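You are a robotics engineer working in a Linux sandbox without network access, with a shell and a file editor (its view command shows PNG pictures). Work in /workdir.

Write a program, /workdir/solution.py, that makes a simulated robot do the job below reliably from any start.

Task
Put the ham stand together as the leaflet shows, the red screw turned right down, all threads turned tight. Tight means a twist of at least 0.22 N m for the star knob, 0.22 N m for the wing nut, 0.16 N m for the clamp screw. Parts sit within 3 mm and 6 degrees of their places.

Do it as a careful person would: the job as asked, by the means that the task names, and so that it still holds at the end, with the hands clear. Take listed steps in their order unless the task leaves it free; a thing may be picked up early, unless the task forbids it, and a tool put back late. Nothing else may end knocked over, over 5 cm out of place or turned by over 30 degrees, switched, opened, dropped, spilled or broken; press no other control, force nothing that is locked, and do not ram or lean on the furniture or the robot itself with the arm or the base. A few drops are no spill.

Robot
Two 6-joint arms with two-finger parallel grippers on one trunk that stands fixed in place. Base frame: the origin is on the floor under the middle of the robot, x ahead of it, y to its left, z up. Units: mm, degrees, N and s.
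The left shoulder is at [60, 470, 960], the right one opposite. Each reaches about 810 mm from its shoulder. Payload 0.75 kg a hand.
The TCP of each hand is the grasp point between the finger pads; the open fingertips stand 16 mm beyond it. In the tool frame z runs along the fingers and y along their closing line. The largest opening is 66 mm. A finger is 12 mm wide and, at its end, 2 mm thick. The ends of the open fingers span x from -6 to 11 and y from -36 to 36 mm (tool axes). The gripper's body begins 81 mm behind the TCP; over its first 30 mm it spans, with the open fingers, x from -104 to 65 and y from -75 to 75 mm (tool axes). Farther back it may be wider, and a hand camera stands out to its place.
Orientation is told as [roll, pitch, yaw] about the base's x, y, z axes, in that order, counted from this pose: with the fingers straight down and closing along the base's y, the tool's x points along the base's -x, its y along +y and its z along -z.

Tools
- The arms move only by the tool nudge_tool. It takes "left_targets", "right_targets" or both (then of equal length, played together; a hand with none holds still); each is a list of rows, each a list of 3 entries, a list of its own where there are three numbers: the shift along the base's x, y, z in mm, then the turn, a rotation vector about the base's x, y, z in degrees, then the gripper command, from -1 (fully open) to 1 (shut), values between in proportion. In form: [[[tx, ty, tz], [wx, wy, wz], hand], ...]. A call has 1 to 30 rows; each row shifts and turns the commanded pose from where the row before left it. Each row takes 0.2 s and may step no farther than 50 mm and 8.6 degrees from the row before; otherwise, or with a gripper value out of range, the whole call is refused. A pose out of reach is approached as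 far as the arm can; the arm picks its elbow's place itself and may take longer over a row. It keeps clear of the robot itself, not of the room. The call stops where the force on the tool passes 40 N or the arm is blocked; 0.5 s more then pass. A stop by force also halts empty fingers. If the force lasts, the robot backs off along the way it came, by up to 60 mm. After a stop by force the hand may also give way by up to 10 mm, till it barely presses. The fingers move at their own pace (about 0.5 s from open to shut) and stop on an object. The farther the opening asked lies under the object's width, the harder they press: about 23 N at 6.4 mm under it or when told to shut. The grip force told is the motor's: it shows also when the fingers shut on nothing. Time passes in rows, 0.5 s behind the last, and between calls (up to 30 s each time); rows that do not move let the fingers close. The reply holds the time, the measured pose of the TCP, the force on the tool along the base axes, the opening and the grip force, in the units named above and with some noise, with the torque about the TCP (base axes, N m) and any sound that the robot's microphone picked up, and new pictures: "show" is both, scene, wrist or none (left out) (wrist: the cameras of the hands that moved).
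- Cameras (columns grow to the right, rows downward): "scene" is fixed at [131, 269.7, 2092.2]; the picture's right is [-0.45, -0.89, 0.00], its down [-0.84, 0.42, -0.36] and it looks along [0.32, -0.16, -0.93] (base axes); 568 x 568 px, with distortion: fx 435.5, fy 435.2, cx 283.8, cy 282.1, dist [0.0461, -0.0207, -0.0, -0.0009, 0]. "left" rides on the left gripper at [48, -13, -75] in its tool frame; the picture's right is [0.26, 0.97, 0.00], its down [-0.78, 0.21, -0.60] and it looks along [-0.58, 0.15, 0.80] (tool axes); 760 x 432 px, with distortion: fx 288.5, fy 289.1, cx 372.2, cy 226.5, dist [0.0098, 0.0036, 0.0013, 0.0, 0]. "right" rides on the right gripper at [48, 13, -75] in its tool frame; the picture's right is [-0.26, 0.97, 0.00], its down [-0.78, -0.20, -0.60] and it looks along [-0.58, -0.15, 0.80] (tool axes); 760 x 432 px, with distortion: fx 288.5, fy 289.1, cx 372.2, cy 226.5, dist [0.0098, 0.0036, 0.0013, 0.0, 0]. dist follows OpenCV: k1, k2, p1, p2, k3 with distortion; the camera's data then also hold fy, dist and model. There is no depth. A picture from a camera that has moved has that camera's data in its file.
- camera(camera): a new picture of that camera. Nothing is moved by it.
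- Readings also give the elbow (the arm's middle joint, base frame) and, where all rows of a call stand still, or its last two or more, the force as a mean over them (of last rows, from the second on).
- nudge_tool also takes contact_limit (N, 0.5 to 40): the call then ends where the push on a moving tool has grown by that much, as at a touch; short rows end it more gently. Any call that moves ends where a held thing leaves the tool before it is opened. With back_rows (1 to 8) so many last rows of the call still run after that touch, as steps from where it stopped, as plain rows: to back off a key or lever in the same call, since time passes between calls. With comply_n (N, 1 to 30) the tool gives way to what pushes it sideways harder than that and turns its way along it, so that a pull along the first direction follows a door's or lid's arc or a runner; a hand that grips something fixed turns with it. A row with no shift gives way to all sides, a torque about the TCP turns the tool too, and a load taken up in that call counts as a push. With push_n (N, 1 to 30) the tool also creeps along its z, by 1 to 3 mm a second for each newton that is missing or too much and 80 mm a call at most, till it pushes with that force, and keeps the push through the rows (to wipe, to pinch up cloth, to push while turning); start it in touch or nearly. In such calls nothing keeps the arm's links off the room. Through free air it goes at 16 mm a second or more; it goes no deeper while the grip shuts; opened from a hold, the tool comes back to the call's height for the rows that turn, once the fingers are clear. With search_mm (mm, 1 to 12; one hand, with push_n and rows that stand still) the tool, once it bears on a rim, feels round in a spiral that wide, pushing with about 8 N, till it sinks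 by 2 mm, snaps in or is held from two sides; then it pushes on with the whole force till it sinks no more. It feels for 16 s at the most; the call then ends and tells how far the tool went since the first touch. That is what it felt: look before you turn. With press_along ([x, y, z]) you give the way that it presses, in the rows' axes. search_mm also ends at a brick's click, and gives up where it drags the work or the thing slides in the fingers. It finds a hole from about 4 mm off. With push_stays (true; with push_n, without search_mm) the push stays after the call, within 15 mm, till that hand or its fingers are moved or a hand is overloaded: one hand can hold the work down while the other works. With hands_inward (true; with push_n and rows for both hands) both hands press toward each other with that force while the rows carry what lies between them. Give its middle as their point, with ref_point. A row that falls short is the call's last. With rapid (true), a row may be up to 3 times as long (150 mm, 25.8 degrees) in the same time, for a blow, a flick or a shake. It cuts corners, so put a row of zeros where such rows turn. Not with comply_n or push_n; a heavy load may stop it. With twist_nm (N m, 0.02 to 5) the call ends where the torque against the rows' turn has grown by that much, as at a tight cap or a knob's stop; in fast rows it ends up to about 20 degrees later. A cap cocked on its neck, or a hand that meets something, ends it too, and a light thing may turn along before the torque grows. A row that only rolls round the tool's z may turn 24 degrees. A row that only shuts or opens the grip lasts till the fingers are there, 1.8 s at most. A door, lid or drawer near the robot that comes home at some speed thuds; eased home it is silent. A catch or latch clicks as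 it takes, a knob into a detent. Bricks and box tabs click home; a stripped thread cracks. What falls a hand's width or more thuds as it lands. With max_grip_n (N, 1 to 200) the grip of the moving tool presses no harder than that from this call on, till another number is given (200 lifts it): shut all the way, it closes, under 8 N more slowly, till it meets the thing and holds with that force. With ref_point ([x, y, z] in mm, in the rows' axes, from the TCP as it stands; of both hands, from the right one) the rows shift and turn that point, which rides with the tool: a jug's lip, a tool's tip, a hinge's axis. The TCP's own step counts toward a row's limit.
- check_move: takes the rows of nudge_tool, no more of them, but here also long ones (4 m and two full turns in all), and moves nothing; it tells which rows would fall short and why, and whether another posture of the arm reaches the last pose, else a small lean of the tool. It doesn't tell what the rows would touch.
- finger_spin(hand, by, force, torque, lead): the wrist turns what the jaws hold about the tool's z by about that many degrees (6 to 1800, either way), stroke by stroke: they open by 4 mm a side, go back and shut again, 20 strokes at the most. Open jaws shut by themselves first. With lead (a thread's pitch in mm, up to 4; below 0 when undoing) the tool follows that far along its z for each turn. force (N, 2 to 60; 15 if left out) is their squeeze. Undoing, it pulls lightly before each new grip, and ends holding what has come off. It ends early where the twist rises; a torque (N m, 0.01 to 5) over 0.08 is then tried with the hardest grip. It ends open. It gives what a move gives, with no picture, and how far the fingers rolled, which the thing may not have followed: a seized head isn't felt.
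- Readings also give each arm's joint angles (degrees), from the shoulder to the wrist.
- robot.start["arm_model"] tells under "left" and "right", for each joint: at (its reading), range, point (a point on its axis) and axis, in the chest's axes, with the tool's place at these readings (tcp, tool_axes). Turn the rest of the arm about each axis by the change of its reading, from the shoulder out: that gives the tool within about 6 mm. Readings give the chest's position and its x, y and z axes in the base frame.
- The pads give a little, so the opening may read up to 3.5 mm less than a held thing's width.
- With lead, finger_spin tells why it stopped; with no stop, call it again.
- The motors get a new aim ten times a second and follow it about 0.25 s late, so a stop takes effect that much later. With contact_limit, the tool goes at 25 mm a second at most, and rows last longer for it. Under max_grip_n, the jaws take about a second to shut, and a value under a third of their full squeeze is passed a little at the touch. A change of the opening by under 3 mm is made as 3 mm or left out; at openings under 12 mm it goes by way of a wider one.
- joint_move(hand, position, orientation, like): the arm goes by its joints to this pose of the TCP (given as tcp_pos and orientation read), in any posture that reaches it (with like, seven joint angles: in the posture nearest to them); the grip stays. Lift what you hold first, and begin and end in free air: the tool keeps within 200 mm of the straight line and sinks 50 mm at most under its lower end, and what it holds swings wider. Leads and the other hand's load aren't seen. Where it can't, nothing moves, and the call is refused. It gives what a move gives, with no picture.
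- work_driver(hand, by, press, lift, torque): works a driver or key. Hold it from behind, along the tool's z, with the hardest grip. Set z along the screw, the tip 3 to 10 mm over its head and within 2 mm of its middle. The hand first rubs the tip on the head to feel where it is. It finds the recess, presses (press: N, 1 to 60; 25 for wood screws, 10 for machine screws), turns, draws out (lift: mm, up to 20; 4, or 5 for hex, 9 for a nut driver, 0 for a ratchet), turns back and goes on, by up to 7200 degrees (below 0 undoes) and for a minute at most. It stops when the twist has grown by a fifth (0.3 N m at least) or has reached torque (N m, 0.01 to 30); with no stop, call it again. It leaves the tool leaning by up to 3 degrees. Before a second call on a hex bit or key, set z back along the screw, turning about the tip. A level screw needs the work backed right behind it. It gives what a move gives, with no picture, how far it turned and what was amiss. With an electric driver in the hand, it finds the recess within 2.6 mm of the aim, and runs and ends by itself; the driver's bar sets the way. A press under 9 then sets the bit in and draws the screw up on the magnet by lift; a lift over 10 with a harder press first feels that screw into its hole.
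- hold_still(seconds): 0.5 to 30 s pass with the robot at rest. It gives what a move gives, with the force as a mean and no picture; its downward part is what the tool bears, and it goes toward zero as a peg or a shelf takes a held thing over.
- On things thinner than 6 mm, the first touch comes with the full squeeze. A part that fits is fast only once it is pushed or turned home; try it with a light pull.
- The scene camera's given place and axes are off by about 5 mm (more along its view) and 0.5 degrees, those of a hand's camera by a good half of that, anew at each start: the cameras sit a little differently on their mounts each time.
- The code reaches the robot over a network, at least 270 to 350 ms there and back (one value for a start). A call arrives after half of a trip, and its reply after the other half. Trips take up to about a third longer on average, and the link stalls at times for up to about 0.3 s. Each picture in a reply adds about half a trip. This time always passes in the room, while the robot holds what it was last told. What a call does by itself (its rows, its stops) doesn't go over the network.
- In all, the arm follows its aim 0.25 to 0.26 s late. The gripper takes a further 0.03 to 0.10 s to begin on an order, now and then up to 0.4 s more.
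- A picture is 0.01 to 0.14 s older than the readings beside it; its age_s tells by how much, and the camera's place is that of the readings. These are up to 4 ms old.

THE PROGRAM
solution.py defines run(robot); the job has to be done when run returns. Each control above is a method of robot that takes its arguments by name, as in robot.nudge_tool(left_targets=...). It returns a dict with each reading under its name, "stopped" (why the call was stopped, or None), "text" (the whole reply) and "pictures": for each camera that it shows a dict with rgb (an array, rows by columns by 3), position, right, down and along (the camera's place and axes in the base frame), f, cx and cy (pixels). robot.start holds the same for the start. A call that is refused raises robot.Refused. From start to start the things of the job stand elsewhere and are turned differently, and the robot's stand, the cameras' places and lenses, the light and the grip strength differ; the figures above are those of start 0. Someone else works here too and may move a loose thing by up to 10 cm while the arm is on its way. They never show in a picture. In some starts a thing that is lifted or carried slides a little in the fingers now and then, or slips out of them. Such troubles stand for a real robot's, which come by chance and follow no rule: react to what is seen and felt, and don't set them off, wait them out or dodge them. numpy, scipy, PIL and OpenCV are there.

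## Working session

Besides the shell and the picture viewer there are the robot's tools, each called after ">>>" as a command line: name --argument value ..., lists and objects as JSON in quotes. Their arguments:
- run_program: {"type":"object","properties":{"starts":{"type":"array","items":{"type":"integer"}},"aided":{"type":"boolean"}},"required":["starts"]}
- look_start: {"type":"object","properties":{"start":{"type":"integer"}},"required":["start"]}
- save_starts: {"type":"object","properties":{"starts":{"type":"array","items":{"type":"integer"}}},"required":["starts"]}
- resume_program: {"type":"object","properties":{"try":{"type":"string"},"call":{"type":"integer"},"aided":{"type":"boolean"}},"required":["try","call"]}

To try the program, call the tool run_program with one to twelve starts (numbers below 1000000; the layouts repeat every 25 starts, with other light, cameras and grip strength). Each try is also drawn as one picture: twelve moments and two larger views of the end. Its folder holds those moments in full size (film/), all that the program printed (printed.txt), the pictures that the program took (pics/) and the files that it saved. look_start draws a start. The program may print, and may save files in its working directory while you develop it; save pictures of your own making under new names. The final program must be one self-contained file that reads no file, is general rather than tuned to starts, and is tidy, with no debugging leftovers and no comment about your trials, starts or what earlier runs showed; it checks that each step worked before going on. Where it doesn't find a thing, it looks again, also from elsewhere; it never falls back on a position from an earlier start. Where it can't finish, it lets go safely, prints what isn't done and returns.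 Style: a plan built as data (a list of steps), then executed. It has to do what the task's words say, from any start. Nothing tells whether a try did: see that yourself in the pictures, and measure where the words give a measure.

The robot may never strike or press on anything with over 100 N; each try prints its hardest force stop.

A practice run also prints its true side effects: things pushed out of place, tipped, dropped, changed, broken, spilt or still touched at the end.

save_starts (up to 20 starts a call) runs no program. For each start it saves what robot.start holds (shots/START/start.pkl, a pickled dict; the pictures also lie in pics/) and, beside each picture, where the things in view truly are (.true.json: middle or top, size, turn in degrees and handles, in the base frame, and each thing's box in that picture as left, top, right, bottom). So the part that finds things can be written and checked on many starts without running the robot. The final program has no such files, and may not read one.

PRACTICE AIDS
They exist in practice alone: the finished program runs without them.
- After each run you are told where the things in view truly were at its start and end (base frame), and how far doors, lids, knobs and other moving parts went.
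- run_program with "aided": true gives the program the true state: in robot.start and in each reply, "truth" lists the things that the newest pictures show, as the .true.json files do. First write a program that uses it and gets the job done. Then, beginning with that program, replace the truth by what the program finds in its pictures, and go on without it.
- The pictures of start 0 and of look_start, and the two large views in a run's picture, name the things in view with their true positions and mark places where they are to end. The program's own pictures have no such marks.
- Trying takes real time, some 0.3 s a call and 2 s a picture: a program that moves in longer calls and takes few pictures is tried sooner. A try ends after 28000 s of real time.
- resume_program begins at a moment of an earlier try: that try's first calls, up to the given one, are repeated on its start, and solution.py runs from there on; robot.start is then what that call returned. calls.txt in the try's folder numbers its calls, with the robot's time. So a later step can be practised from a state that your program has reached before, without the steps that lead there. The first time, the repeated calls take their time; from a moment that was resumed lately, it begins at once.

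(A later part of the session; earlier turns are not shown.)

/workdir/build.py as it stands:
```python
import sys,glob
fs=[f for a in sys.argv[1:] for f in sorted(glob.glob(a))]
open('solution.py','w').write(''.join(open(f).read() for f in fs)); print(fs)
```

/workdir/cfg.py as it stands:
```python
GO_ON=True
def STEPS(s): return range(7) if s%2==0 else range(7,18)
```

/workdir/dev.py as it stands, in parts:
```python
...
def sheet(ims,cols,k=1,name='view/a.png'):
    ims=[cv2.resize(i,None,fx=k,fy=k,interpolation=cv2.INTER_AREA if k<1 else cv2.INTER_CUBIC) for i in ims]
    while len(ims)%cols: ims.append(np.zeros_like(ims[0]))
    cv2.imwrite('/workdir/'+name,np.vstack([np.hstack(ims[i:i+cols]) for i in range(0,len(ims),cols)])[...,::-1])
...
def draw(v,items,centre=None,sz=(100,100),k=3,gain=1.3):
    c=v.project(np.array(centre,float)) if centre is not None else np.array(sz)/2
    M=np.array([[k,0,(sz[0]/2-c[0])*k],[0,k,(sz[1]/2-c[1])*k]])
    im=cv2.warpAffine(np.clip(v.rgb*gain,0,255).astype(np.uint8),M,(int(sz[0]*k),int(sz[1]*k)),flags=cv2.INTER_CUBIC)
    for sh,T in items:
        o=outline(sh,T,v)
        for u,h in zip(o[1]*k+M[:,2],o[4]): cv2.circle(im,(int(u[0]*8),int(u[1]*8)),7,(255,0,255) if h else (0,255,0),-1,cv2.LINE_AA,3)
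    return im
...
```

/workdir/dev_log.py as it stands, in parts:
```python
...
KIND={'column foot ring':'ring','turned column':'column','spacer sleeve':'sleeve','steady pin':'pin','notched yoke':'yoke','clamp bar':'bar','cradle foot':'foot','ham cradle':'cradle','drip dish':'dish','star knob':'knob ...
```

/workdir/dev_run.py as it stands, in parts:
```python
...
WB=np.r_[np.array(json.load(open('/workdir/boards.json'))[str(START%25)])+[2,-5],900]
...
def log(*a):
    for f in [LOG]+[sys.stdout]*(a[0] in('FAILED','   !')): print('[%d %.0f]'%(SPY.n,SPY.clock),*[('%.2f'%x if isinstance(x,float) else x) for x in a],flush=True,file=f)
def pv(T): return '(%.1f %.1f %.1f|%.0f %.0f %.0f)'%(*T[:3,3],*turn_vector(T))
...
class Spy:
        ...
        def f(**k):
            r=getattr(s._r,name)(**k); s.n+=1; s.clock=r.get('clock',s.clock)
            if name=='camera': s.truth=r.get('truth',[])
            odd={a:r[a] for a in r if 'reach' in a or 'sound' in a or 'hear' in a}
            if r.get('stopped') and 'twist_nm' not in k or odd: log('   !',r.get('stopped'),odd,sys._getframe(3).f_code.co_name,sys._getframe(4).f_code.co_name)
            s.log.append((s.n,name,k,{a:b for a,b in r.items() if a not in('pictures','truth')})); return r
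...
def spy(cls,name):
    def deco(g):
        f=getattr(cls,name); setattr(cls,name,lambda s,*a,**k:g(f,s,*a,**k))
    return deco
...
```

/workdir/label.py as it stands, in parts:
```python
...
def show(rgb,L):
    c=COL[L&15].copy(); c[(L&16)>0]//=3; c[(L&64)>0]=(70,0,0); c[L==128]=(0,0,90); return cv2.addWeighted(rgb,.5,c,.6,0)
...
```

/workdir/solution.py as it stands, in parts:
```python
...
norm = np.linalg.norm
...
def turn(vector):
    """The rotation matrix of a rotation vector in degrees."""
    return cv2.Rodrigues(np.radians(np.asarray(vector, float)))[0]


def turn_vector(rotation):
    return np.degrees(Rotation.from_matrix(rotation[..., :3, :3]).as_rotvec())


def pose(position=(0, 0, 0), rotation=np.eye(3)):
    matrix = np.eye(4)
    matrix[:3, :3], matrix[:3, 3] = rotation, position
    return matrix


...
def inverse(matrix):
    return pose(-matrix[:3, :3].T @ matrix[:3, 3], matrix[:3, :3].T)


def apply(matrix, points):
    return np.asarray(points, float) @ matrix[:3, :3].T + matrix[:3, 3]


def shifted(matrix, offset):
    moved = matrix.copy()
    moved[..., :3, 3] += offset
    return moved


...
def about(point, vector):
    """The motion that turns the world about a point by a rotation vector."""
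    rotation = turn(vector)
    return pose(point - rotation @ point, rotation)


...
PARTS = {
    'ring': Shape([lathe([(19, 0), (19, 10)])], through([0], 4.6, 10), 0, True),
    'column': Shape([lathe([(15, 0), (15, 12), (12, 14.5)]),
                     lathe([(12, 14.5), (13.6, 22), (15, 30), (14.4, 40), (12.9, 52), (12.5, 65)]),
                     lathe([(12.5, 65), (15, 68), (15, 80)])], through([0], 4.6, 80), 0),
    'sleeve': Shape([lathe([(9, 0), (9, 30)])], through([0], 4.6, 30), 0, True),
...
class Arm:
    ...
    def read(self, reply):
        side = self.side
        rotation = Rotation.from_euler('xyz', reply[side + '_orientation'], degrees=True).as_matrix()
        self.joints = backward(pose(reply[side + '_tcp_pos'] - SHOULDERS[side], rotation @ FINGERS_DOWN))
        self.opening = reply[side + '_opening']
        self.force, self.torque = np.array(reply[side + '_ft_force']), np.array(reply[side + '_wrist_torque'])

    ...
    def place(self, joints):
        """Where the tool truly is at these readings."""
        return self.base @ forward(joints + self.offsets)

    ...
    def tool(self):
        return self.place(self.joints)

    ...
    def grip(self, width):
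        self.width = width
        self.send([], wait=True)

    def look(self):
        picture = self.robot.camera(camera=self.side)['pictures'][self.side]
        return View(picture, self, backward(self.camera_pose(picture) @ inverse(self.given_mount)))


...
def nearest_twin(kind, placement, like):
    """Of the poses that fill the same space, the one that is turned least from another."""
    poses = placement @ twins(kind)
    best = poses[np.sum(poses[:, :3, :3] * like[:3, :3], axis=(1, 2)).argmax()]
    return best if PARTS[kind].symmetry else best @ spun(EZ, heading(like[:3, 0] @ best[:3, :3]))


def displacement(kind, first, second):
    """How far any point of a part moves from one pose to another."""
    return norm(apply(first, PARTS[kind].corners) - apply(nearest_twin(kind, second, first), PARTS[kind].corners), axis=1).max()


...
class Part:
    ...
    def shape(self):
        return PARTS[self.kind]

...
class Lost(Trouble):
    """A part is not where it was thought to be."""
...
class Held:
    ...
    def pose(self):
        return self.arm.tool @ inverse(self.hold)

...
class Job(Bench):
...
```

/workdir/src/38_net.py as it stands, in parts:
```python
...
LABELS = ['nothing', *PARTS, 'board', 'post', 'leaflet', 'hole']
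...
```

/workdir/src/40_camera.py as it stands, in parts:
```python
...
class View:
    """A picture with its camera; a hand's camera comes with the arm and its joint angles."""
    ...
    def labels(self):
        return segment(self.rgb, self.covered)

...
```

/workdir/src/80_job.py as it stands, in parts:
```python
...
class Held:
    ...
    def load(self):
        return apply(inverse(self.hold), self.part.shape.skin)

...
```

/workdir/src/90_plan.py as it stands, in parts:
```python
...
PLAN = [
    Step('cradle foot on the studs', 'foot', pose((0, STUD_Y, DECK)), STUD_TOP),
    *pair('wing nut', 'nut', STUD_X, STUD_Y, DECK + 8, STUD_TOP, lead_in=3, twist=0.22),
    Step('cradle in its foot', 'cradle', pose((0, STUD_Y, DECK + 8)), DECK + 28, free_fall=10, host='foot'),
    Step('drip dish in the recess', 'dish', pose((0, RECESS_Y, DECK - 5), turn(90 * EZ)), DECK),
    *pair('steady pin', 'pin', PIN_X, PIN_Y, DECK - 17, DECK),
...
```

View /workdir/view/a.png

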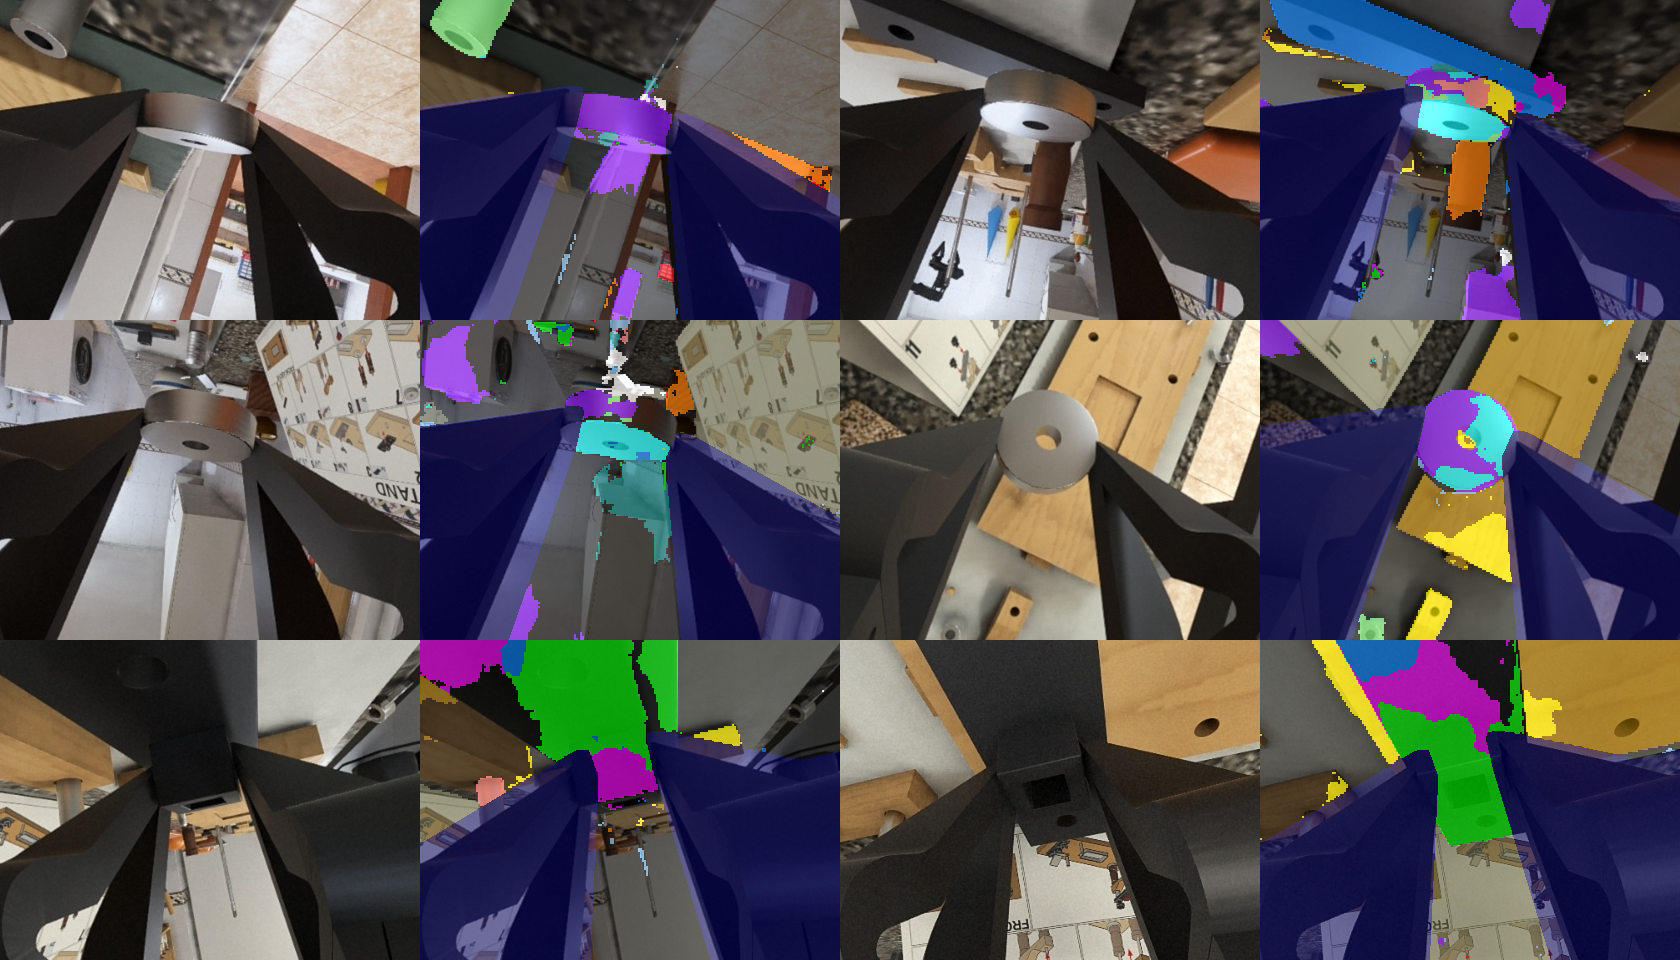

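```bash
cd /workdir && cat > dev_aid.py <<'E'

def truth_poses(t,W):
    sh=PARTS[KIND[t['name']]]; c=np.array(t['centre'])-W; sz=np.array(t['size']); H=t['foot_top_z'][1]-t['foot_top_z'][0]
    if t['tilt']==0: Rs=[turn([0,0,t['yaw']])]
    else:
        a=np.radians(np.arange(0,360,1.)); tl=np.radians(t['tilt']); up=np.c_[np.sin(tl)*np.cos(a),np.sin(tl)*np.sin(a),np.cos(tl)+0*a]
        ok=abs(abs(up)@sz-H); Rs=[Rotation.from_euler('xyz',[np.arctan2(u[1],u[2]),-np.arcsin(u[0]),np.radians(t['yaw'])]).as_matrix() for u in up[ok<max(1.5,ok.min()+.3)]]
    return [pose(c-R@sh.middle,R) for R in Rs]
def true_pose(kind,like):
    C=[t for t in SPY.truth if KIND.get(t['name'])==kind]; m=PARTS[kind].middle
    if not C: return None
    t=min(C,key=lambda t:norm(t['centre']-WB-apply(like,m))); T=min((nearest_twin(kind,T,like) for T in truth_poses(t,WB)),key=lambda T:norm(turn_vector(inverse(T)@like)))
    return T
def aided_hold(s,others=()):
    held=s.held; arm,part=held.arm,held.part; view=arm.look(); part.pose=held.pose; T=true_pose(part.kind,part.pose); m=part.shape.middle
    if arm.opening<min(held.pinch.width-3,2) or (T is not None and norm(apply(T,m)-part.centre)>25): arm.grip(held.pinch.opening); raise Lost()
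    if T is not None:
        d=apply(T,m)-part.centre; r=turn_vector(T@inverse(part.pose)); A=arm.tool[:3,:3]; log('    truth-prior (tool)',(d@A).round(1),(r@A).round(0))
        part.pose=shifted(about(part.centre,r*(.8 if norm(r)>3 else 0))@part.pose,d*(.8 if norm(d)>2 else .3)); held.hold=inverse(part.pose)@arm.tool
    SHOTS[view.no]['fits'].append((part.kind,part.pose,'held')); log('  hold v%d'%view.no,'open %.1f/%.1f'%(arm.opening,held.pinch.width)); return view
Job.check_hold=aided_hold
@spy(Arm,'travel')
def _(f,a,stops,**k):
    if not JOB.held: return f(a,stops,**k)
    for stop in stops:
        if norm(stop-a.joints)>25: f(a,[(stop+a.joints)/2],**k); a.look()
        r=f(a,[stop],**k)
        if stop is not stops[-1]: a.look()
    return r
@spy(Bench,'locate')
def _(f,s,p,views):
    old=p.pose; r=f(s,p,views); T=true_pose(p.kind,p.pose)
    if T is not None and (not r or displacement(p.kind,T,p.pose)>4) and norm(T[:3,3]-old[:3,3])<(300 if p.seated else 40): log('    AID locate off by %.1f'%displacement(p.kind,T,p.pose),pv(T)); p.pose=T; r=True
    return r
@spy(Job,'watch_thread')
def _(f,s,p,v):
    f(s,p,v); T=true_pose(p.kind,p.pose)
    if T is not None and displacement(p.kind,T,p.pose)>2: log('    AID thread',pv(T)); p.pose=T
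@spy(Job,'let_go')
def _(f,s): s.held.arm.look(); f(s)
@spy(Arm,'follow')
def _(f,a,path,free=True,**k):
    q=a.joints; r=f(a,path,free,**k)
    if 'twist_nm' in k: log('    stroke',r,'turned %.0f'%turn_vector(a.tool@inverse(a.place(q)))[2],'open %.1f'%a.opening,'F',a.force,'T',a.torque)
    return r
E
cat > mk.sh <<'E'
cd /workdir && python build.py 'src/*.py' dev_log.py dev_run.py "$@" cfg.py >/dev/null && python -c "import ast;ast.parse(open('solution.py').read())" && echo built
E
sh mk.sh dev_aid.py
```

```text
built
```

>>> run_program --starts '[0,1,2,3,4,5]' --aided true

```text
start 0: the program ran to its end; ended at 1899 s after 1119 calls; force stops 0; side effects: none; picture: runs/014_start0/film.png
truly, at the start (base frame, mm): column foot ring middle [497.0, 578.0, 905.0], turned 91.0 degrees; turned column middle [617.0, 285.0, 948.0], turned 126.0 degrees; spacer sleeve middle [484.0, 469.0, 923.0], turned -99.0 degrees; steady pin middle [593.0, -270.0, 946.0], turned -90.0 degrees; column foot ring middle [434.0, 319.0, 913.0], turned -81.0 degrees; turned column middle [674.0, 504.0, 940.0], turned -53.0 degrees; spacer sleeve middle [675.0, 368.0, 915.0], turned 122.0 degrees; steady pin middle [593.0, -325.0, 946.0], turned -90.0 degrees; notched yoke middle [526.0, 305.0, 922.0], turned -90.0 degrees; clamp bar middle [526.0, 470.0, 921.0], turned -90.0 degrees; cradle foot middle [521.0, -310.0, 929.0], turned -90.0 degrees; ham cradle middle [453.0, -494.0, 936.0], turned 56.0 degrees; drip dish middle [707.0, -523.0, 909.0], turned 92.0 degrees; star knob middle [609.0, 547.0, 921.0], turned 161.0 degrees; wing nut middle [408.0, -355.0, 908.0], turned 51.0 degrees; star knob middle [436.0, 429.0, 921.0], turned -96.0 degrees
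truly, at the end (base frame, mm): column foot ring middle [497.0, 578.0, 905.0], turned 91.0 degrees; turned column middle [617.0, 285.0, 948.0], turned 126.0 degrees; spacer sleeve middle [484.0, 469.0, 923.0], turned -99.0 degrees; steady pin middle [468.0, -62.0, 947.0], turned -150.0 degrees; column foot ring middle [434.0, 319.0, 913.0], turned -81.0 degrees; turned column middle [674.0, 504.0, 940.0], turned -53.0 degrees; spacer sleeve middle [675.0, 368.0, 915.0], turned 122.0 degrees; steady pin middle [578.0, -62.0, 947.0], turned -152.0 degrees; notched yoke middle [526.0, 305.0, 922.0], turned -90.0 degrees; clamp bar middle [526.0, 470.0, 921.0], turned -90.0 degrees; cradle foot middle [524.0, -146.0, 947.0], turned -180.0 degrees; ham cradle middle [524.0, -146.0, 969.0], turned 2.0 degrees; drip dish middle [523.0, 34.0, 937.0], turned -90.0 degrees; star knob middle [609.0, 547.0, 921.0], turned 161.0 degrees; wing nut middle [448.0, -271.0, 916.0], turned -104.0 degrees; star knob middle [436.0, 429.0, 921.0], turned -96.0 degrees
[479 834] FAILED Trouble('too many tries')  ['run', 'do', 'carry_out']
[770 1302]    ! stopped in row 5 (right hand): the held thing left the tool; the commanded pose is now the measured one {} _ <lambda>
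[890 1505] FAILED Trouble('too many tries')  ['run', 'do', 'carry_out']

start 1: the program ran to its end; ended at 1834 s after 926 calls; force stops 0; side effects: none; picture: runs/014_start1/film.png
truly, at the start (base frame, mm): column foot ring middle [356.0, 562.0, 909.0], turned 151.0 degrees; turned column middle [621.0, 258.0, 940.0], turned 11.0 degrees; spacer sleeve middle [413.0, 572.0, 915.0], turned 160.0 degrees; steady pin middle [543.0, -270.0, 946.0], turned -90.0 degrees; column foot ring middle [555.0, 530.0, 913.0], turned 69.0 degrees; turned column middle [561.0, 402.0, 948.0], turned -87.0 degrees; spacer sleeve middle [373.0, 334.0, 923.0], turned 34.0 degrees; steady pin middle [543.0, -325.0, 946.0], turned -90.0 degrees; notched yoke middle [476.0, 305.0, 922.0], turned -90.0 degrees; clamp bar middle [541.0, 501.0, 914.0], turned -25.0 degrees; cradle foot middle [434.0, -372.0, 926.0], turned 11.0 degrees; ham cradle middle [570.0, -532.0, 936.0], turned -35.0 degrees; drip dish middle [445.0, -561.0, 915.0], turned 169.0 degrees; star knob middle [543.0, 295.0, 921.0], turned -11.0 degrees; wing nut middle [375.0, -241.0, 916.0], turned -87.0 degrees; star knob middle [404.0, 244.0, 921.0], turned -144.0 degrees
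truly, at the end (base frame, mm): column foot ring middle [522.0, 154.0, 938.0], turned -22.0 degrees; turned column middle [427.0, 154.0, 983.0], turned 118.0 degrees; spacer sleeve middle [427.0, 154.0, 1066.0], turned 71.0 degrees; steady pin middle [543.0, -271.0, 946.0], turned -90.0 degrees; column foot ring middle [426.0, 154.0, 938.0], turned 93.0 degrees; turned column middle [523.0, 155.0, 983.0], turned -113.0 degrees; spacer sleeve middle [523.0, 155.0, 1066.0], turned -68.0 degrees; steady pin middle [543.0, -326.0, 946.0], turned -90.0 degrees; notched yoke middle [474.0, 154.0, 1037.0], turned 0.0 degrees; clamp bar middle [475.0, 155.0, 1087.0], turned 0.0 degrees; cradle foot middle [434.0, -373.0, 926.0], turned 10.0 degrees; ham cradle middle [570.0, -533.0, 936.0], turned -35.0 degrees; drip dish middle [445.0, -564.0, 915.0], turned 170.0 degrees; star knob middle [426.0, 155.0, 1106.0], turned 48.0 degrees; wing nut middle [376.0, -244.0, 916.0], turned -87.0 degrees; star knob middle [522.0, 155.0, 1106.0], turned -102.0 degrees

start 2: the program ran to its end; ended at 2120 s after 1137 calls; force stops 0; side effects: none; picture: runs/014_start2/film.png
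truly, at the start (base frame, mm): column foot ring middle [552.0, 543.0, 905.0], turned 64.0 degrees; turned column middle [555.0, 370.0, 940.0], turned 35.0 degrees; spacer sleeve middle [581.0, 477.0, 915.0], turned 100.0 degrees; steady pin middle [493.0, -170.0, 946.0], turned -90.0 degrees; column foot ring middle [359.0, 499.0, 913.0], turned 69.0 degrees; turned column middle [315.0, 588.0, 948.0], turned 48.0 degrees; spacer sleeve middle [471.0, 508.0, 923.0], turned 127.0 degrees; steady pin middle [493.0, -225.0, 946.0], turned -90.0 degrees; notched yoke middle [426.0, 405.0, 922.0], turned -90.0 degrees; clamp bar middle [435.0, 657.0, 911.0], turned 0.0 degrees; cradle foot middle [421.0, -210.0, 929.0], turned -90.0 degrees; ham cradle middle [646.0, -334.0, 928.0], turned -86.0 degrees; drip dish middle [358.0, -440.0, 917.0], turned 160.0 degrees; star knob middle [486.0, 342.0, 921.0], turned 139.0 degrees; wing nut middle [300.0, -93.0, 907.0], turned -97.0 degrees; star knob middle [550.0, 610.0, 913.0], turned -129.0 degrees
truly, at the end (base frame, mm): column foot ring middle [552.0, 543.0, 905.0], turned 64.0 degrees; turned column middle [555.0, 370.0, 940.0], turned 35.0 degrees; spacer sleeve middle [581.0, 477.0, 915.0], turned 100.0 degrees; steady pin middle [368.0, 37.0, 947.0], turned -70.0 degrees; column foot ring middle [359.0, 499.0, 913.0], turned 69.0 degrees; turned column middle [315.0, 588.0, 948.0], turned 48.0 degrees; spacer sleeve middle [471.0, 508.0, 923.0], turned 127.0 degrees; steady pin middle [478.0, 37.0, 947.0], turned -142.0 degrees; notched yoke middle [426.0, 405.0, 922.0], turned -90.0 degrees; clamp bar middle [435.0, 657.0, 911.0], turned 0.0 degrees; cradle foot middle [424.0, -45.0, 947.0], turned -180.0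 degrees; ham cradle middle [424.0, -45.0, 969.0], turned 180.0 degrees; drip dish middle [425.0, 134.0, 940.0], turned -90.0 degrees; star knob middle [486.0, 342.0, 921.0], turned 139.0 degrees; wing nut middle [370.0, 122.0, 941.0], turned -78.0 degrees; star knob middle [550.0, 610.0, 913.0], turned -129.0 degrees
[526 1105] FAILED Trouble('too many tries')  ['run', 'do', 'carry_out']
[852 1622] FAILED Trouble('too many tries')  ['run', 'do', 'carry_out']

start 3: the program ran to its end; ended at 1872 s after 933 calls; force stops 0; side effects: none; picture: runs/014_start3/film.png
truly, at the start (base frame, mm): column foot ring middle [360.0, 420.0, 912.0], turned -126.0 degrees; turned column middle [417.0, 394.0, 948.0], turned 93.0 degrees; spacer sleeve middle [350.0, 517.0, 915.0], turned -76.0 degrees; steady pin middle [543.0, -220.0, 946.0], turned -90.0 degrees; column foot ring middle [618.0, 316.0, 905.0], turned -95.0 degrees; turned column middle [638.0, 436.0, 925.0], turned -49.0 degrees; spacer sleeve middle [523.0, 349.0, 923.0], turned 102.0 degrees; steady pin middle [543.0, -275.0, 946.0], turned -90.0 degrees; notched yoke middle [476.0, 355.0, 922.0], turned -90.0 degrees; clamp bar middle [469.0, 612.0, 912.0], turned 163.0 degrees; cradle foot middle [471.0, -260.0, 929.0], turned -90.0 degrees; ham cradle middle [729.0, -359.0, 928.0], turned -121.0 degrees; drip dish middle [474.0, -474.0, 917.0], turned 92.0 degrees; star knob middle [557.0, 506.0, 921.0], turned 122.0 degrees; wing nut middle [356.0, -98.0, 908.0], turned 35.0 degrees; star knob middle [405.0, 343.0, 921.0], turned -52.0 degrees
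truly, at the end (base frame, mm): column foot ring middle [521.0, 206.0, 938.0], turned 126.0 degrees; turned column middle [522.0, 205.0, 983.0], turned -68.0 degrees; spacer sleeve middle [521.0, 206.0, 1066.0], turned 36.0 degrees; steady pin middle [543.0, -220.0, 946.0], turned -90.0 degrees; column foot ring middle [426.0, 206.0, 938.0], turned -128.0 degrees; turned column middle [425.0, 205.0, 983.0], turned -2.0 degrees; spacer sleeve middle [426.0, 205.0, 1066.0], turned 129.0 degrees; steady pin middle [543.0, -275.0, 946.0], turned -90.0 degrees; notched yoke middle [473.0, 206.0, 1037.0], turned 0.0 degrees; clamp bar middle [473.0, 205.0, 1087.0], turned 0.0 degrees; cradle foot middle [471.0, -260.0, 929.0], turned -90.0 degrees; ham cradle middle [729.0, -359.0, 928.0], turned -121.0 degrees; drip dish middle [474.0, -474.0, 917.0], turned 92.0 degrees; star knob middle [425.0, 205.0, 1106.0], turned 155.0 degrees; wing nut middle [356.0, -98.0, 908.0], turned 35.0 degrees; star knob middle [521.0, 206.0, 1106.0], turned -42.0 degrees

start 4: the program ran to its end; ended at 1848 s after 1115 calls; force stops 0; side effects: none; picture: runs/014_start4/film.png
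truly, at the start (base frame, mm): column foot ring middle [462.0, 519.0, 909.0], turned 88.0 degrees; turned column middle [480.0, 447.0, 948.0], turned 6.0 degrees; spacer sleeve middle [527.0, 325.0, 923.0], turned -112.0 degrees; steady pin middle [493.0, -320.0, 946.0], turned -90.0 degrees; column foot ring middle [364.0, 250.0, 913.0], turned 52.0 degrees; turned column middle [529.0, 125.0, 948.0], turned 100.0 degrees; spacer sleeve middle [603.0, 183.0, 915.0], turned 96.0 degrees; steady pin middle [493.0, -375.0, 946.0], turned -90.0 degrees; notched yoke middle [426.0, 255.0, 922.0], turned -90.0 degrees; clamp bar middle [550.0, 490.0, 908.0], turned -76.0 degrees; cradle foot middle [421.0, -360.0, 929.0], turned -90.0 degrees; ham cradle middle [571.0, -601.0, 928.0], turned 51.0 degrees; drip dish middle [387.0, -486.0, 917.0], turned -15.0 degrees; star knob middle [429.0, 372.0, 921.0], turned -77.0 degrees; wing nut middle [300.0, -340.0, 907.0], turned -104.0 degrees; star knob middle [324.0, 558.0, 916.0], turned 175.0 degrees
truly, at the end (base frame, mm): column foot ring middle [462.0, 519.0, 909.0], turned 88.0 degrees; turned column middle [480.0, 447.0, 948.0], turned 6.0 degrees; spacer sleeve middle [527.0, 325.0, 923.0], turned -112.0 degrees; steady pin middle [369.0, -112.0, 947.0], turned -62.0 degrees; column foot ring middle [364.0, 250.0, 913.0], turned 52.0 degrees; turned column middle [529.0, 125.0, 948.0], turned 100.0 degrees; spacer sleeve middle [603.0, 183.0, 915.0], turned 96.0 degrees; steady pin middle [493.0, -375.0, 946.0], turned -90.0 degrees; notched yoke middle [426.0, 255.0, 922.0], turned -90.0 degrees; clamp bar middle [550.0, 490.0, 908.0], turned -76.0 degrees; cradle foot middle [424.0, -194.0, 947.0], turned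 0.0 degrees; ham cradle middle [425.0, -194.0, 969.0], turned 1.0 degrees; drip dish middle [424.0, -15.0, 937.0], turned 90.0 degrees; star knob middle [429.0, 372.0, 921.0], turned -77.0 degrees; wing nut middle [371.0, -33.0, 941.0], turned -79.0 degrees; star knob middle [324.0, 558.0, 916.0], turned 175.0 degrees
[517 865] FAILED Trouble('the part keeps shifting in the fingers')  ['run', 'do', 'carry_out', 'deliver']
[918 1526] FAILED Trouble('too many tries')  ['run', 'do', 'carry_out']
[1068 1775] FAILED NoWay('the right arm finds no free way')  ['run', 'do', 'carry_out', 'take', 'approach', 'go', 'route']

start 5: the program ran to its end; ended at 1816 s after 884 calls; force stops 0; side effects: none; picture: runs/014_start5/film.png
truly, at the start (base frame, mm): column foot ring middle [351.0, 652.0, 912.0], turned -135.0 degrees; turned column middle [319.0, 263.0, 948.0], turned 1.0 degrees; spacer sleeve middle [298.0, 536.0, 915.0], turned -83.0 degrees; steady pin middle [493.0, -170.0, 946.0], turned -90.0 degrees; column foot ring middle [351.0, 365.0, 913.0], turned 32.0 degrees; turned column middle [495.0, 648.0, 948.0], turned -109.0 degrees; spacer sleeve middle [555.0, 584.0, 915.0], turned 54.0 degrees; steady pin middle [493.0, -225.0, 946.0], turned -90.0 degrees; notched yoke middle [426.0, 405.0, 922.0], turned -90.0 degrees; clamp bar middle [396.0, 567.0, 919.0], turned -58.0 degrees; cradle foot middle [421.0, -210.0, 929.0], turned -90.0 degrees; ham cradle middle [500.0, -484.0, 919.0], turned 36.0 degrees; drip dish middle [368.0, -348.0, 917.0], turned 74.0 degrees; star knob middle [566.0, 480.0, 913.0], turned 17.0 degrees; wing nut middle [527.0, -343.0, 916.0], turned -152.0 degrees; star knob middle [497.0, 486.0,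 921.0], turned -88.0 degrees
truly, at the end (base frame, mm): column foot ring middle [470.0, 255.0, 938.0], turned 23.0 degrees; turned column middle [471.0, 256.0, 983.0], turned -95.0 degrees; spacer sleeve middle [374.0, 255.0, 1066.0], turned 7.0 degrees; steady pin middle [493.0, -170.0, 946.0], turned -90.0 degrees; column foot ring middle [374.0, 256.0, 938.0], turned -36.0 degrees; turned column middle [374.0, 256.0, 983.0], turned -174.0 degrees; spacer sleeve middle [470.0, 256.0, 1066.0], turned -5.0 degrees; steady pin middle [493.0, -225.0, 946.0], turned -90.0 degrees; notched yoke middle [422.0, 256.0, 1037.0], turned -180.0 degrees; clamp bar middle [421.0, 256.0, 1087.0], turned -180.0 degrees; cradle foot middle [421.0, -210.0, 929.0], turned -90.0 degrees; ham cradle middle [500.0, -484.0, 919.0], turned 36.0 degrees; drip dish middle [368.0, -348.0, 917.0], turned 74.0 degrees; star knob middle [470.0, 256.0, 1106.0], turned -55.0 degrees; wing nut middle [525.0, -344.0, 916.0], turned -152.0 degrees; star knob middle [374.0, 256.0, 1106.0], turned -24.0 degrees
```

```bash
cd /workdir; cat train2.log; cut -c1-170 runs/014_start0/log.txt | head -120
```

```text
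params 205871
2000 [0.5956 0.0323] [0.2229 0.0136] 495
4000 [0.5906 0.0324] [0.2131 0.013 ] 844
6000 [0.5664 0.0311] [0.21   0.0117] 1340
8000 [0.5662 0.0307] [0.2031 0.011 ] 1745
10000 [0.55   0.0293] [0.1897 0.0108] 2166
12000 [0.5456 0.0298] [0.186  0.0106] 2574
14000 [0.5474 0.0303] [0.1851 0.0106] 3003
16000 [0.5305 0.0287] [0.1841 0.0102] 3398
18000 [0.5266 0.0283] [0.186  0.0108] 3808
[77 195] spot 24 views; odd [('screw', array([  12., -409.,   21.]), ''), ('nut', array([ 124., -401.,    9.]), 'truth-239.3+46.3-0.6 tilt 89/90')] missing []
[78 198] CHECKPOINT next [0] cpu 29 mem 303
[78 198] STEP 0 cradle foot on the studs
[82 209]   board [-0.9 -0.7 -0. ] yaw 0.03
[84 213]   locate v38 True moved 1.2 0.78/0.88 truth+0.4+0.6+0.2 tilt 0/0
[86 219]   locate v39 True moved 0.4 0.80/0.91 truth+0.6+0.5+0.1 tilt 0/0
[86 219]   pick right at [  -3. -310.   29.] cost 0.1 pinch 0 tilt 15 hold (0.9 0.0 26.4|0 165 0)
[103 240]     truth-prior (tool) [-1.  -0.7 -0.2] [-0.  0. -1.]
[103 240]   hold v40 open 23.8/24.0
[109 248]     truth-prior (tool) [-0.   0.7  0.3] [-0. -0. -0.]
[109 248]   hold v43 open 23.8/24.0
[109 248]   board [-1.  -0.4  0.2] yaw 0.02
[118 261]   enter True calls 9 tilt 15 off (-0.1 -0.1 -4.3|0 -0 -0) F [2.5 0.4 0.5]
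[120 263]   let go at (0.8 -144.6 33.5|0 -1 -0) F [0.8 0.2 0.1]
[124 268]   locate v45 True moved 1.9 0.91/0.93 truth+1.0+0.0-0.3 tilt 0/0
[125 270] CHECKPOINT next [1] cpu 31 mem 303
[125 270] STEP 1 far wing nut
[129 276]   board [-0.8  0.5 -0.2] yaw 0.02
[131 283]   locate v48 True moved 4.1 0.67/0.76 truth-239.6+44.2+1.7 tilt 89/92
[133 287]   locate v49 True moved 3.9 0.66/0.77 truth-238.8+46.0+0.1 tilt 89/88
[133 287]   pick right at [ 124. -401.    8.] cost 11.9 pinch 2 tilt 14 hold (-2.6 14.5 5.0|-30 110 -110)
[160 330] spot 4 views; odd [('nut', array([ 114., -428.,    8.]), 'truth-228.9+73.2-0.4 tilt 89/88')] missing []
[162 337]   locate v55 True moved 2.2 0.70/0.77 truth-0.3-0.2-0.1 tilt 89/88
[164 342]   locate v56 True moved 0.7 0.69/0.78 truth+0.0-0.1-0.1 tilt 89/89
[164 342]   pick right at [-115. -355.    8.] cost 13.2 pinch 2 tilt 24 hold (-4.1 17.1 5.0|90 6 6)
[175 356]     truth-prior (tool) [0.1 0.1 0.8] [ 1. -0. -1.]
[175 356]   hold v57 open 9.7/10.0
[179 367]     truth-prior (tool) [-0.3  0.1 -0.3] [-0. -0.  0.]
[179 367]   hold v59 open 9.7/10.0
[179 367]   put down (-65.3 -271.7 16.0|64 -77 -77) fall 0.00
[182 371]   let go at (-65.7 -270.8 16.3|65 -76 -76) F [1.6 1.8 8.9]
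[187 378]   locate v61 True moved 7.7 0.83/0.84 truth+1.3-0.8-0.1 tilt 90/88
[190 389]   locate v62 True moved 1.5 0.73/0.83 truth+0.9-0.6-0.8 tilt 90/88
[190 389]   pick right at [ -75. -266.   17.] cost 11.7 pinch 2 tilt 5 hold (4.9 13.5 5.0|-16 -119 119)
[207 410]     truth-prior (tool) [ 0.4 -0.2  0.9] [-2.  2.  1.]
[207 410]   hold v63 open 9.7/10.0
[211 415]     truth-prior (tool) [-0.4  0.2  1.2] [-2. -2.  1.]
[211 415]   hold v65 open 9.7/10.0
[211 415]   put down (-65.3 -271.7 16.0|64 -77 -77) fall 0.00
[214 418]   let go at (-65.0 -271.3 16.3|64 -77 -77) F [0.  0.  6.9]
[219 425]   locate v67 True moved 5.3 0.87/0.85 truth+0.8+0.5+2.1 tilt 90/84
[219 425]     AID locate off by 4.5 (-64.4 -272.9 16.0|52 -82 -66)
[222 436]   locate v68 True moved 11.5 0.65/0.83 truth+1.1+1.0+0.2 tilt 90/86
[224 443]   locate v69 True moved 0.8 0.65/0.82 truth+1.2+0.8-0.1 tilt 90/87
[224 443]   pick right at [ -75. -272.   16.] cost 11.7 pinch 2 tilt 5 hold (-4.9 13.5 5.0|89 12 12)
[239 462]     truth-prior (tool) [-1.   0.5 -0.9] [1. 1. 1.]
[239 462]   hold v70 open 9.7/10.0
[243 466]     truth-prior (tool) [-0.5 -0.2 -0.6] [1. 0. 1.]
[243 466]   hold v72 open 9.7/10.0
[243 466]   put down (-65.3 -271.7 16.0|64 -77 -77) fall 0.00
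[246 470]   let go at (-65.4 -271.5 15.3|64 -77 -77) F [0.1 0.2 6.8]
[251 478]   locate v74 True moved 3.3 0.89/0.87 truth+1.1-0.1-0.2 tilt 90/88
[251 478]     AID locate off by 5.4 (-66.4 -273.9 16.0|52 -82 -66)
[253 483]   locate v75 True moved 11.2 0.81/0.84 truth+1.3+0.4+0.4 tilt 90/88
[255 491]   locate v76 True moved 1.0 0.80/0.84 truth+1.1+0.4+0.6 tilt 90/90
[255 491]   pick right at [ -77. -272.   15.] cost 11.7 pinch 2 tilt 3 hold (-4.9 13.5 5.0|89 12 12)
[272 511]     truth-prior (tool) [ 0.2 -0.5 -1.4] [-0. -0.  1.]
[272 511]   hold v77 open 9.7/10.0
[276 516]     truth-prior (tool) [ 0.9  0.4 -0.8] [-0. -0.  1.]
[276 516]   hold v79 open 9.7/10.0
[276 516]   put down (-65.3 -271.7 16.0|64 -77 -77) fall 0.00
[279 520]   let go at (-65.6 -271.9 15.4|64 -77 -77) F [ 1.1 -0.9  3.6]
[284 527]   locate v81 True moved 7.7 0.82/0.84 truth+1.1-0.8-0.0 tilt 90/90
[287 538]   locate v82 True moved 3.4 0.73/0.84 truth+0.6-0.4-2.0 tilt 90/94
[287 538]   pick right at [ -76. -268.   18.] cost 11.7 pinch 2 tilt 8 hold (4.9 13.5 5.0|-16 -119 119)
[304 558]     truth-prior (tool) [-0.   0.6  2.2] [2. 1. 0.]
[304 558]   hold v83 open 9.7/10.0
[308 563]     truth-prior (tool) [ 0.6 -0.5  0.2] [1. 5. 0.]
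[308 563]   hold v85 open 9.7/10.0
[308 563]   put down (-65.3 -271.7 16.0|64 -77 -77) fall 0.00
[311 567]   let go at (-64.8 -271.0 16.4|64 -77 -77) F [-0.2 -0.9  3.7]
[316 574]   locate v87 True moved 2.9 0.86/0.84 truth+0.2+1.3+0.4 tilt 90/90
[316 574]     AID locate off by 5.7 (-64.3 -267.5 16.0|77 -69 -87)
[319 584]   locate v88 True moved 12.7 0.80/0.84 truth+0.5+0.4-0.7 tilt 90/88
[322 593]   locate v89 True moved 0.6 0.81/0.84 truth+0.4+0.4-0.7 tilt 90/88
[322 593]   pick right at [ -74. -266.   17.] cost 11.7 pinch 2 tilt 6 hold (4.9 13.5 5.0|-16 -119 119)
[329 602]     truth-prior (tool) [ 2.  -0.1  0.5] [-1.  0.  1.]
[329 602]   hold v90 open 9.7/10.0
[333 607]     truth-prior (tool) [0.2 0.3 0.7] [-1. -2.  1.]
[333 607]   hold v92 open 9.7/10.0
[333 607]   put down (-65.3 -271.7 16.0|64 -77 -77) fall 0.00
[336 611]   let go at (-66.0 -272.1 15.9|64 -77 -77) F [-1.3 -0.2  5.4]
[341 618]   locate v94 True moved 10.1 0.73/0.82 truth+0.1+1.4+1.5 tilt 90/90
[343 622]   locate v95 True moved 16.1 0.78/0.83 truth+0.2+1.6-1.0 tilt 90/90
[345 625]   locate v96 True moved 0.6 0.81/0.84 truth+0.3+1.7-0.4 tilt 90/90
[345 625]   pick right at [ -76. -274.   16.] cost 11.6 pinch 2 tilt 19 hold (2.5 14.5 5.0|-0 127 -127)
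[352 634]     truth-prior (tool) [2.2 0.2 1.3] [ 0. -0. -0.]
[352 634]   hold v97 open 9.7/10.0
[356 639]     truth-prior (tool) [0.  0.2 0.1] [-0. -0. -0.]
[356 639]   hold v99 open 9.7/10.0
[356 639]   put down (-65.3 -271.7 16.0|64 -77 -77) fall 0.00
[359 642]   let go at (-66.1 -272.3 16.2|64 -76 -76) F [-1.5 -1.6  4.4]
[364 649]   locate v101 True moved 2.9 0.88/0.86 truth-0.2+1.4+0.2 tilt 90/89
[364 649]     AID locate off by 4.9 (-67.3 -269.5 16.0|77 -69 -87)
[367 660]   locate v102 True moved 11.8 0.79/0.82 truth-0.1+0.8+1.4 tilt 90/93
[370 672]   locate v103 True moved 0.5 0.74/0.82 truth-0.3+0.9+1.5 tilt 90/93
[370 672]   pick right at [ -77. -269.   15.] cost 11.8 pinch 2 tilt 3 hold (4.9 13.5 5.0|-16 -119 119)
[383 688]     truth-prior (tool) [ 1.6  0.5 -2.2] [-0. -1.  6.]
[383 688]   hold v104 open 10.4/10.0
[387 693]     truth-prior (tool) [ 1.1 -0.2  1.4] [-1. -0. -2.]
[387 693]   hold v106 open 10.4/10.0
[387 693]   put down (-65.3 -271.7 16.0|64 -77 -77) fall 0.00
[390 697]   let go at (-64.7 -272.3 16.3|65 -76 -77) F [-0.1  0.   8.7]
[395 704]   locate v108 True moved 8.7 0.75/0.81 truth+0.3+0.4+1.2 tilt 90/90
[397 707]   locate v109 True moved 13.5 0.81/0.83 truth+0.5+1.0+0.1 tilt 90/90
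[400 717]   locate v110 True moved 0.5 0.72/0.82 truth+0.7+0.8+0.1 tilt 90/89
[400 717]   pick right at [ -75. -274.   16.] cost 11.7 pinch 2 tilt 2 hold (-4.9 13.5 5.0|89 12 12)
[413 733]     truth-prior (tool) [ 1.1 -0.3 -1.1] [ 1.  0. -1.]
[413 733]   hold v111 open 9.7/10.0
[417 738]     truth-prior (tool) [ 1.3 -0.5 -0.5] [ 1.  0. -1.]
[417 738]   hold v113 open 9.7/10.0
[417 738]   put down (-65.3 -271.7 16.0|64 -77 -77) fall 0.00
[420 742]   let go at (-65.5 -271.5 15.7|64 -77 -76) F [1.6 1.5 5.7]
[425 750]   locate v115 True moved 7.3 0.81/0.84 truth+0.4-0.4-0.4 tilt 90/88
[428 761]   locate v116 True moved 1.2 0.76/0.83 truth+0.1-0.2-1.0 tilt 90/88
[428 761]   pick right at [ -75. -268.   17.] cost 11.7 pinch 2 tilt 4 hold (4.9 13.5 5.0|-16 -119 119)
[442 778]     truth-prior (tool) [1.  0.2 0.9] [-2.  2. -1.]
[442 778]   hold v117 open 9.7/10.0
[446 782]     truth-prior (tool) [0.7 0.  0.9] [-1. -2. -0.]
[446 782]   hold v119 open 9.7/10.0
```

```bash
cd /workdir && cat >> dev.py <<'E'
def rec(run): return pickle.load(open(glob.glob(f'/workdir/runs/{run}/rec.pkl')[0],'rb'))
class Mount:
    def __init__(s,d): s.mount=d['mount']; s.side=d['side']; s.opening=d['opening']
    def place(s,j): return np.eye(4)
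def shot(run,R,n):
    d=R['shots'][n]; v=View(dict(d['pic'],rgb=cv2.imread(f'/workdir/runs/{run}/v%03d.jpg'%n)[...,::-1].copy()),Mount(d),d['joints']); v.pose=d['pose']; v.shot=d; v.tool=v.pose@inverse(d['mount']); return v
E
cat > v2.py <<'E'
from label import *
ims=[]; mode=os.environ.get('M','f')
for spec in sys.argv[1:]:
    r,ns=spec.split(':'); run=r if 'start' in r else '%03d_start%s'%(int(r.split('.')[0]),r.split('.')[1]); R=rec(run)
    for n in eval('[%s]'%ns):
        v=shot(run,R,n); d=v.shot; items=[(PARTS[f[0]],f[1]) for f in d['fits']][-1:]; kind=PLAN[d['step']].kind if d['step'] is not None else None
        c=apply(items[0][1],items[0][0].middle) if items else apply(v.tool,[0,0,10]); z=float(os.environ.get('Z',1.5)); sz=(380/z,300/z)
        for it in ([items] if mode=='f' else [[],items] if mode=='b' else [[]]): im=draw(v,it,c,sz,z,1.15); cv2.putText(im,'%s %d %s'%(r,n,d['tag'][:18]),(3,14),0,.5,(255,255,0)); ims.append(im)
        if mode=='n':
            L=cv2.resize(np.argmax([v.labels[l] for l in LABELS[:-1]],0).astype(np.uint8),(760,432),interpolation=0); L[v.covered>0]=128; v.rgb=show(v.rgb,L); ims.append(draw(v,items,c,sz,z,1))
sheet(ims,4)
E
python - <<'E'
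from dev import *
for run in ('014_start0','014_start2','014_start4'):
    R=rec(run); o=[]
    for s in R['shots']:
        if s['tag'].startswith('look_at<looks_at<approach') or 'look_at' in s['tag'] and 'approach' in s['tag']:
            for f in s['fits']:
                if f[0]=='nut':
                    c=apply(f[1],PARTS['nut'].middle); T=[t for t in s['truth'] if t['name']=='wing nut' and norm(t['centre']-R['WB']-c)<10]
                    if T: H=np.diff(T[0]['foot_top_z'])[0]; o.append('%d:%.0f/%.0f'%(s['no'],np.degrees(np.arcsin(min(H/43.1,1)))-21.8,np.degrees(np.arcsin(f[1][2,0]))))
    print(run,*o)
E
grep -E "pick|put down|enter|FAILED|spot|!" runs/014_start4/log.txt | cut -c1-150 | head -50; rm -f view/*.png; M=f Z=2 python v2.py 14.0:49,50,51,57,60,61,62,63
```

```text
014_start0 55:19/17 61:17/17 67:17/8 74:17/1 81:17/18 87:17/-0 94:17/21 101:17/-2 108:17/18 115:17/17 121:17/20 129:17/-16 135:17/18 143:17/-16 150:17/18 156:17/-15 163:17/0 175:17/15 184:17/-17 191:17/-15 208:17/-13 215:17/17 223:17/-16
014_start2 60:12/-2 68:17/17 69:17/14 75:17/17 76:17/17 82:17/0 84:17/-15 90:17/17 92:17/17 98:17/21 99:17/20 105:17/-16 107:17/-16 113:17/-17 114:17/-20 120:17/21 121:17/19 127:17/19 128:17/18 134:17/-16 136:17/-17 144:17/-13 151:17/16 158:17/-14 165:17/-17 171:17/16 178:17/7 185:17/-17 191:17/16 197:17/8 204:17/9 210:17/10 217:17/8
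014_start4 63:12/1 69:17/18 76:12/2 82:12/-3 89:17/-15 95:17/10 101:17/18 107:17/-17 113:17/-16 119:17/8 126:17/-0 160:17/10 167:17/2 175:17/10 182:17/-1 189:17/17 196:17/-14 202:17/9 210:17/-16 217:17/9 224:17/0 231:17/6
[110 273] spot 24 views; odd [('screw', array([  76., -459.,   21.]), ''), ('nut', array([ -94., -370.,   16.]), 'truth-28.5+80.4-8.6 tilt 121/90')] m
[121 308]   pick right at [  -2. -310.   28.] cost 0.1 pinch 0 tilt 0 hold (2.5 0.0 26.0|0 180 0)
[149 347]   enter True calls 12 tilt 1 off (0.7 -0.7 -5.6|-0 -0 -0) F [-0.5  0.9  0.2]
[165 378]   pick right at [-124. -290.    7.] cost 12.3 pinch 2 tilt 34 hold (-2.5 14.5 5.0|90 -0 -0)
[184 403]   put down (-43.5 24.9 41.0|81 -47 -47) fall 0.00
[197 433]   pick right at [-53.  21.  42.] cost 11.7 pinch 2 tilt 4 hold (5.9 12.8 5.0|-23 -115 115)
[218 459]   put down (-42.3 21.7 41.0|74 -62 -62) fall 0.00
[228 475]   pick right at [-57.  17.  39.] cost 12.3 pinch 2 tilt 26 hold (2.5 14.5 5.0|-0 127 -127)
[246 497]   put down (-42.3 21.7 41.0|74 -62 -62) fall 0.00
[258 515]   pick right at [-56.  18.  40.] cost 12.8 pinch 2 tilt 26 hold (2.5 17.5 5.0|-0 127 -127)
[277 538]   put down (-42.3 21.7 41.0|74 -62 -62) fall 0.00
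[287 553]   pick right at [-52.  15.  40.] cost 11.6 pinch 2 tilt 18 hold (2.5 14.5 5.0|-0 127 -127)
[304 573]   put down (-42.3 21.7 41.0|74 -62 -62) fall 0.00
[314 587]   pick right at [-53.  24.  41.] cost 11.6 pinch 2 tilt 0 hold (4.9 13.5 5.0|-16 -119 119)
[331 608]   put down (-42.3 21.7 41.0|74 -62 -62) fall 0.00
[341 622]   pick right at [-53.  22.  41.] cost 11.7 pinch 2 tilt 5 hold (5.9 12.8 5.0|-23 -115 115)
[362 647]   put down (-42.3 21.7 41.0|74 -62 -62) fall 0.00
[372 662]   pick right at [-52.  17.  42.] cost 11.7 pinch 2 tilt 18 hold (2.5 14.5 5.0|-0 127 -127)
[393 687]   put down (-42.3 21.7 41.0|74 -62 -62) fall 0.00
[403 701]   pick right at [-53.  17.  41.] cost 12.0 pinch 2 tilt 18 hold (2.5 14.5 5.0|-0 127 -127)
[421 723]   put down (-42.3 21.7 41.0|74 -62 -62) fall 0.00
[435 758]   pick right at [-53.  23.  43.] cost 11.6 pinch 2 tilt 3 hold (4.9 13.5 5.0|-16 -119 119)
[450 778]   put down (-42.3 21.7 41.0|74 -62 -62) fall 0.00
[460 792]   pick right at [-52.  24.  41.] cost 11.6 pinch 2 tilt 15 hold (2.5 14.5 5.0|-0 127 -127)
[517 865] FAILED Trouble('the part keeps shifting in the fingers')  ['run', 'do', 'carry_out', 'deliver']
[532 899]   pick right at [ -90. -286.   14.] cost 12.1 pinch 2 tilt 30 hold (2.5 14.5 5.0|-0 127 -127)
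[553 925]   put down (-42.3 21.7 41.0|74 -62 -62) fall 0.00
[567 961]   pick right at [-52.  23.  41.] cost 11.4 pinch 2 tilt 4 hold (5.9 12.8 5.0|-23 -115 115)
[588 987]   put down (-42.3 21.7 41.0|74 -62 -62) fall 0.00
[604 1026]   pick right at [-52.  18.  41.] cost 11.4 pinch 2 tilt 19 hold (2.5 14.5 5.0|-0 127 -127)
[617 1043]   put down (-42.3 21.7 41.0|74 -62 -62) fall 0.00
[631 1078]   pick right at [-53.  22.  42.] cost 11.4 pinch 2 tilt 3 hold (4.9 13.5 5.0|-16 -119 119)
[652 1104]   put down (-42.3 21.7 41.0|74 -62 -62) fall 0.00
[666 1139]   pick right at [-54.  23.  41.] cost 11.6 pinch 2 tilt 5 hold (5.9 12.8 5.0|-23 -115 115)
[686 1163]   put down (-42.3 21.7 41.0|74 -62 -62) fall 0.00
[696 1178]   pick right at [-53.  22.  41.] cost 11.4 pinch 2 tilt 5 hold (5.9 12.8 5.0|-23 -115 115)
[719 1206]   put down (-42.3 21.7 41.0|74 -62 -62) fall 0.00
[729 1220]   pick right at [-52.  16.  41.] cost 11.9 pinch 2 tilt 18 hold (2.5 14.5 5.0|-0 127 -127)
[750 1245]   put down (-42.3 21.7 41.0|74 -62 -62) fall 0.00
[766 1283]   pick right at [-52.  23.  42.] cost 11.5 pinch 2 tilt 8 hold (6.9 12.0 5.0|-30 -110 110)
[787 1308]   put down (-42.3 21.7 41.0|74 -62 -62) fall 0.00
[801 1343]   pick right at [-52.  17.  41.] cost 11.4 pinch 2 tilt 18 hold (2.5 14.5 5.0|-0 127 -127)
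[822 1368]   put down (-42.3 21.7 41.0|74 -62 -62) fall 0.00
[836 1403]   pick right at [-53.  21.  41.] cost 11.4 pinch 2 tilt 5 hold (4.9 13.5 5.0|-16 -119 119)
[852 1424]   put down (-42.3 21.7 41.0|74 -62 -62) fall 0.00
[864 1441]   pick right at [-53.  24.  41.] cost 11.5 pinch 2 tilt 4 hold (5.9 12.8 5.0|-23 -115 115)
[879 1459]   put down (-42.3 21.7 41.0|74 -62 -62) fall 0.00
[893 1495]   pick right at [-54.  18.  41.] cost 11.4 pinch 2 tilt 19 hold (2.5 14.5 5.0|-0 127 -127)
[912 1518]   put down (-42.3 21.7 41.0|74 -62 -62) fall 0.00
[918 1526] FAILED Trouble('too many tries')  ['run', 'do', 'carry_out']
```

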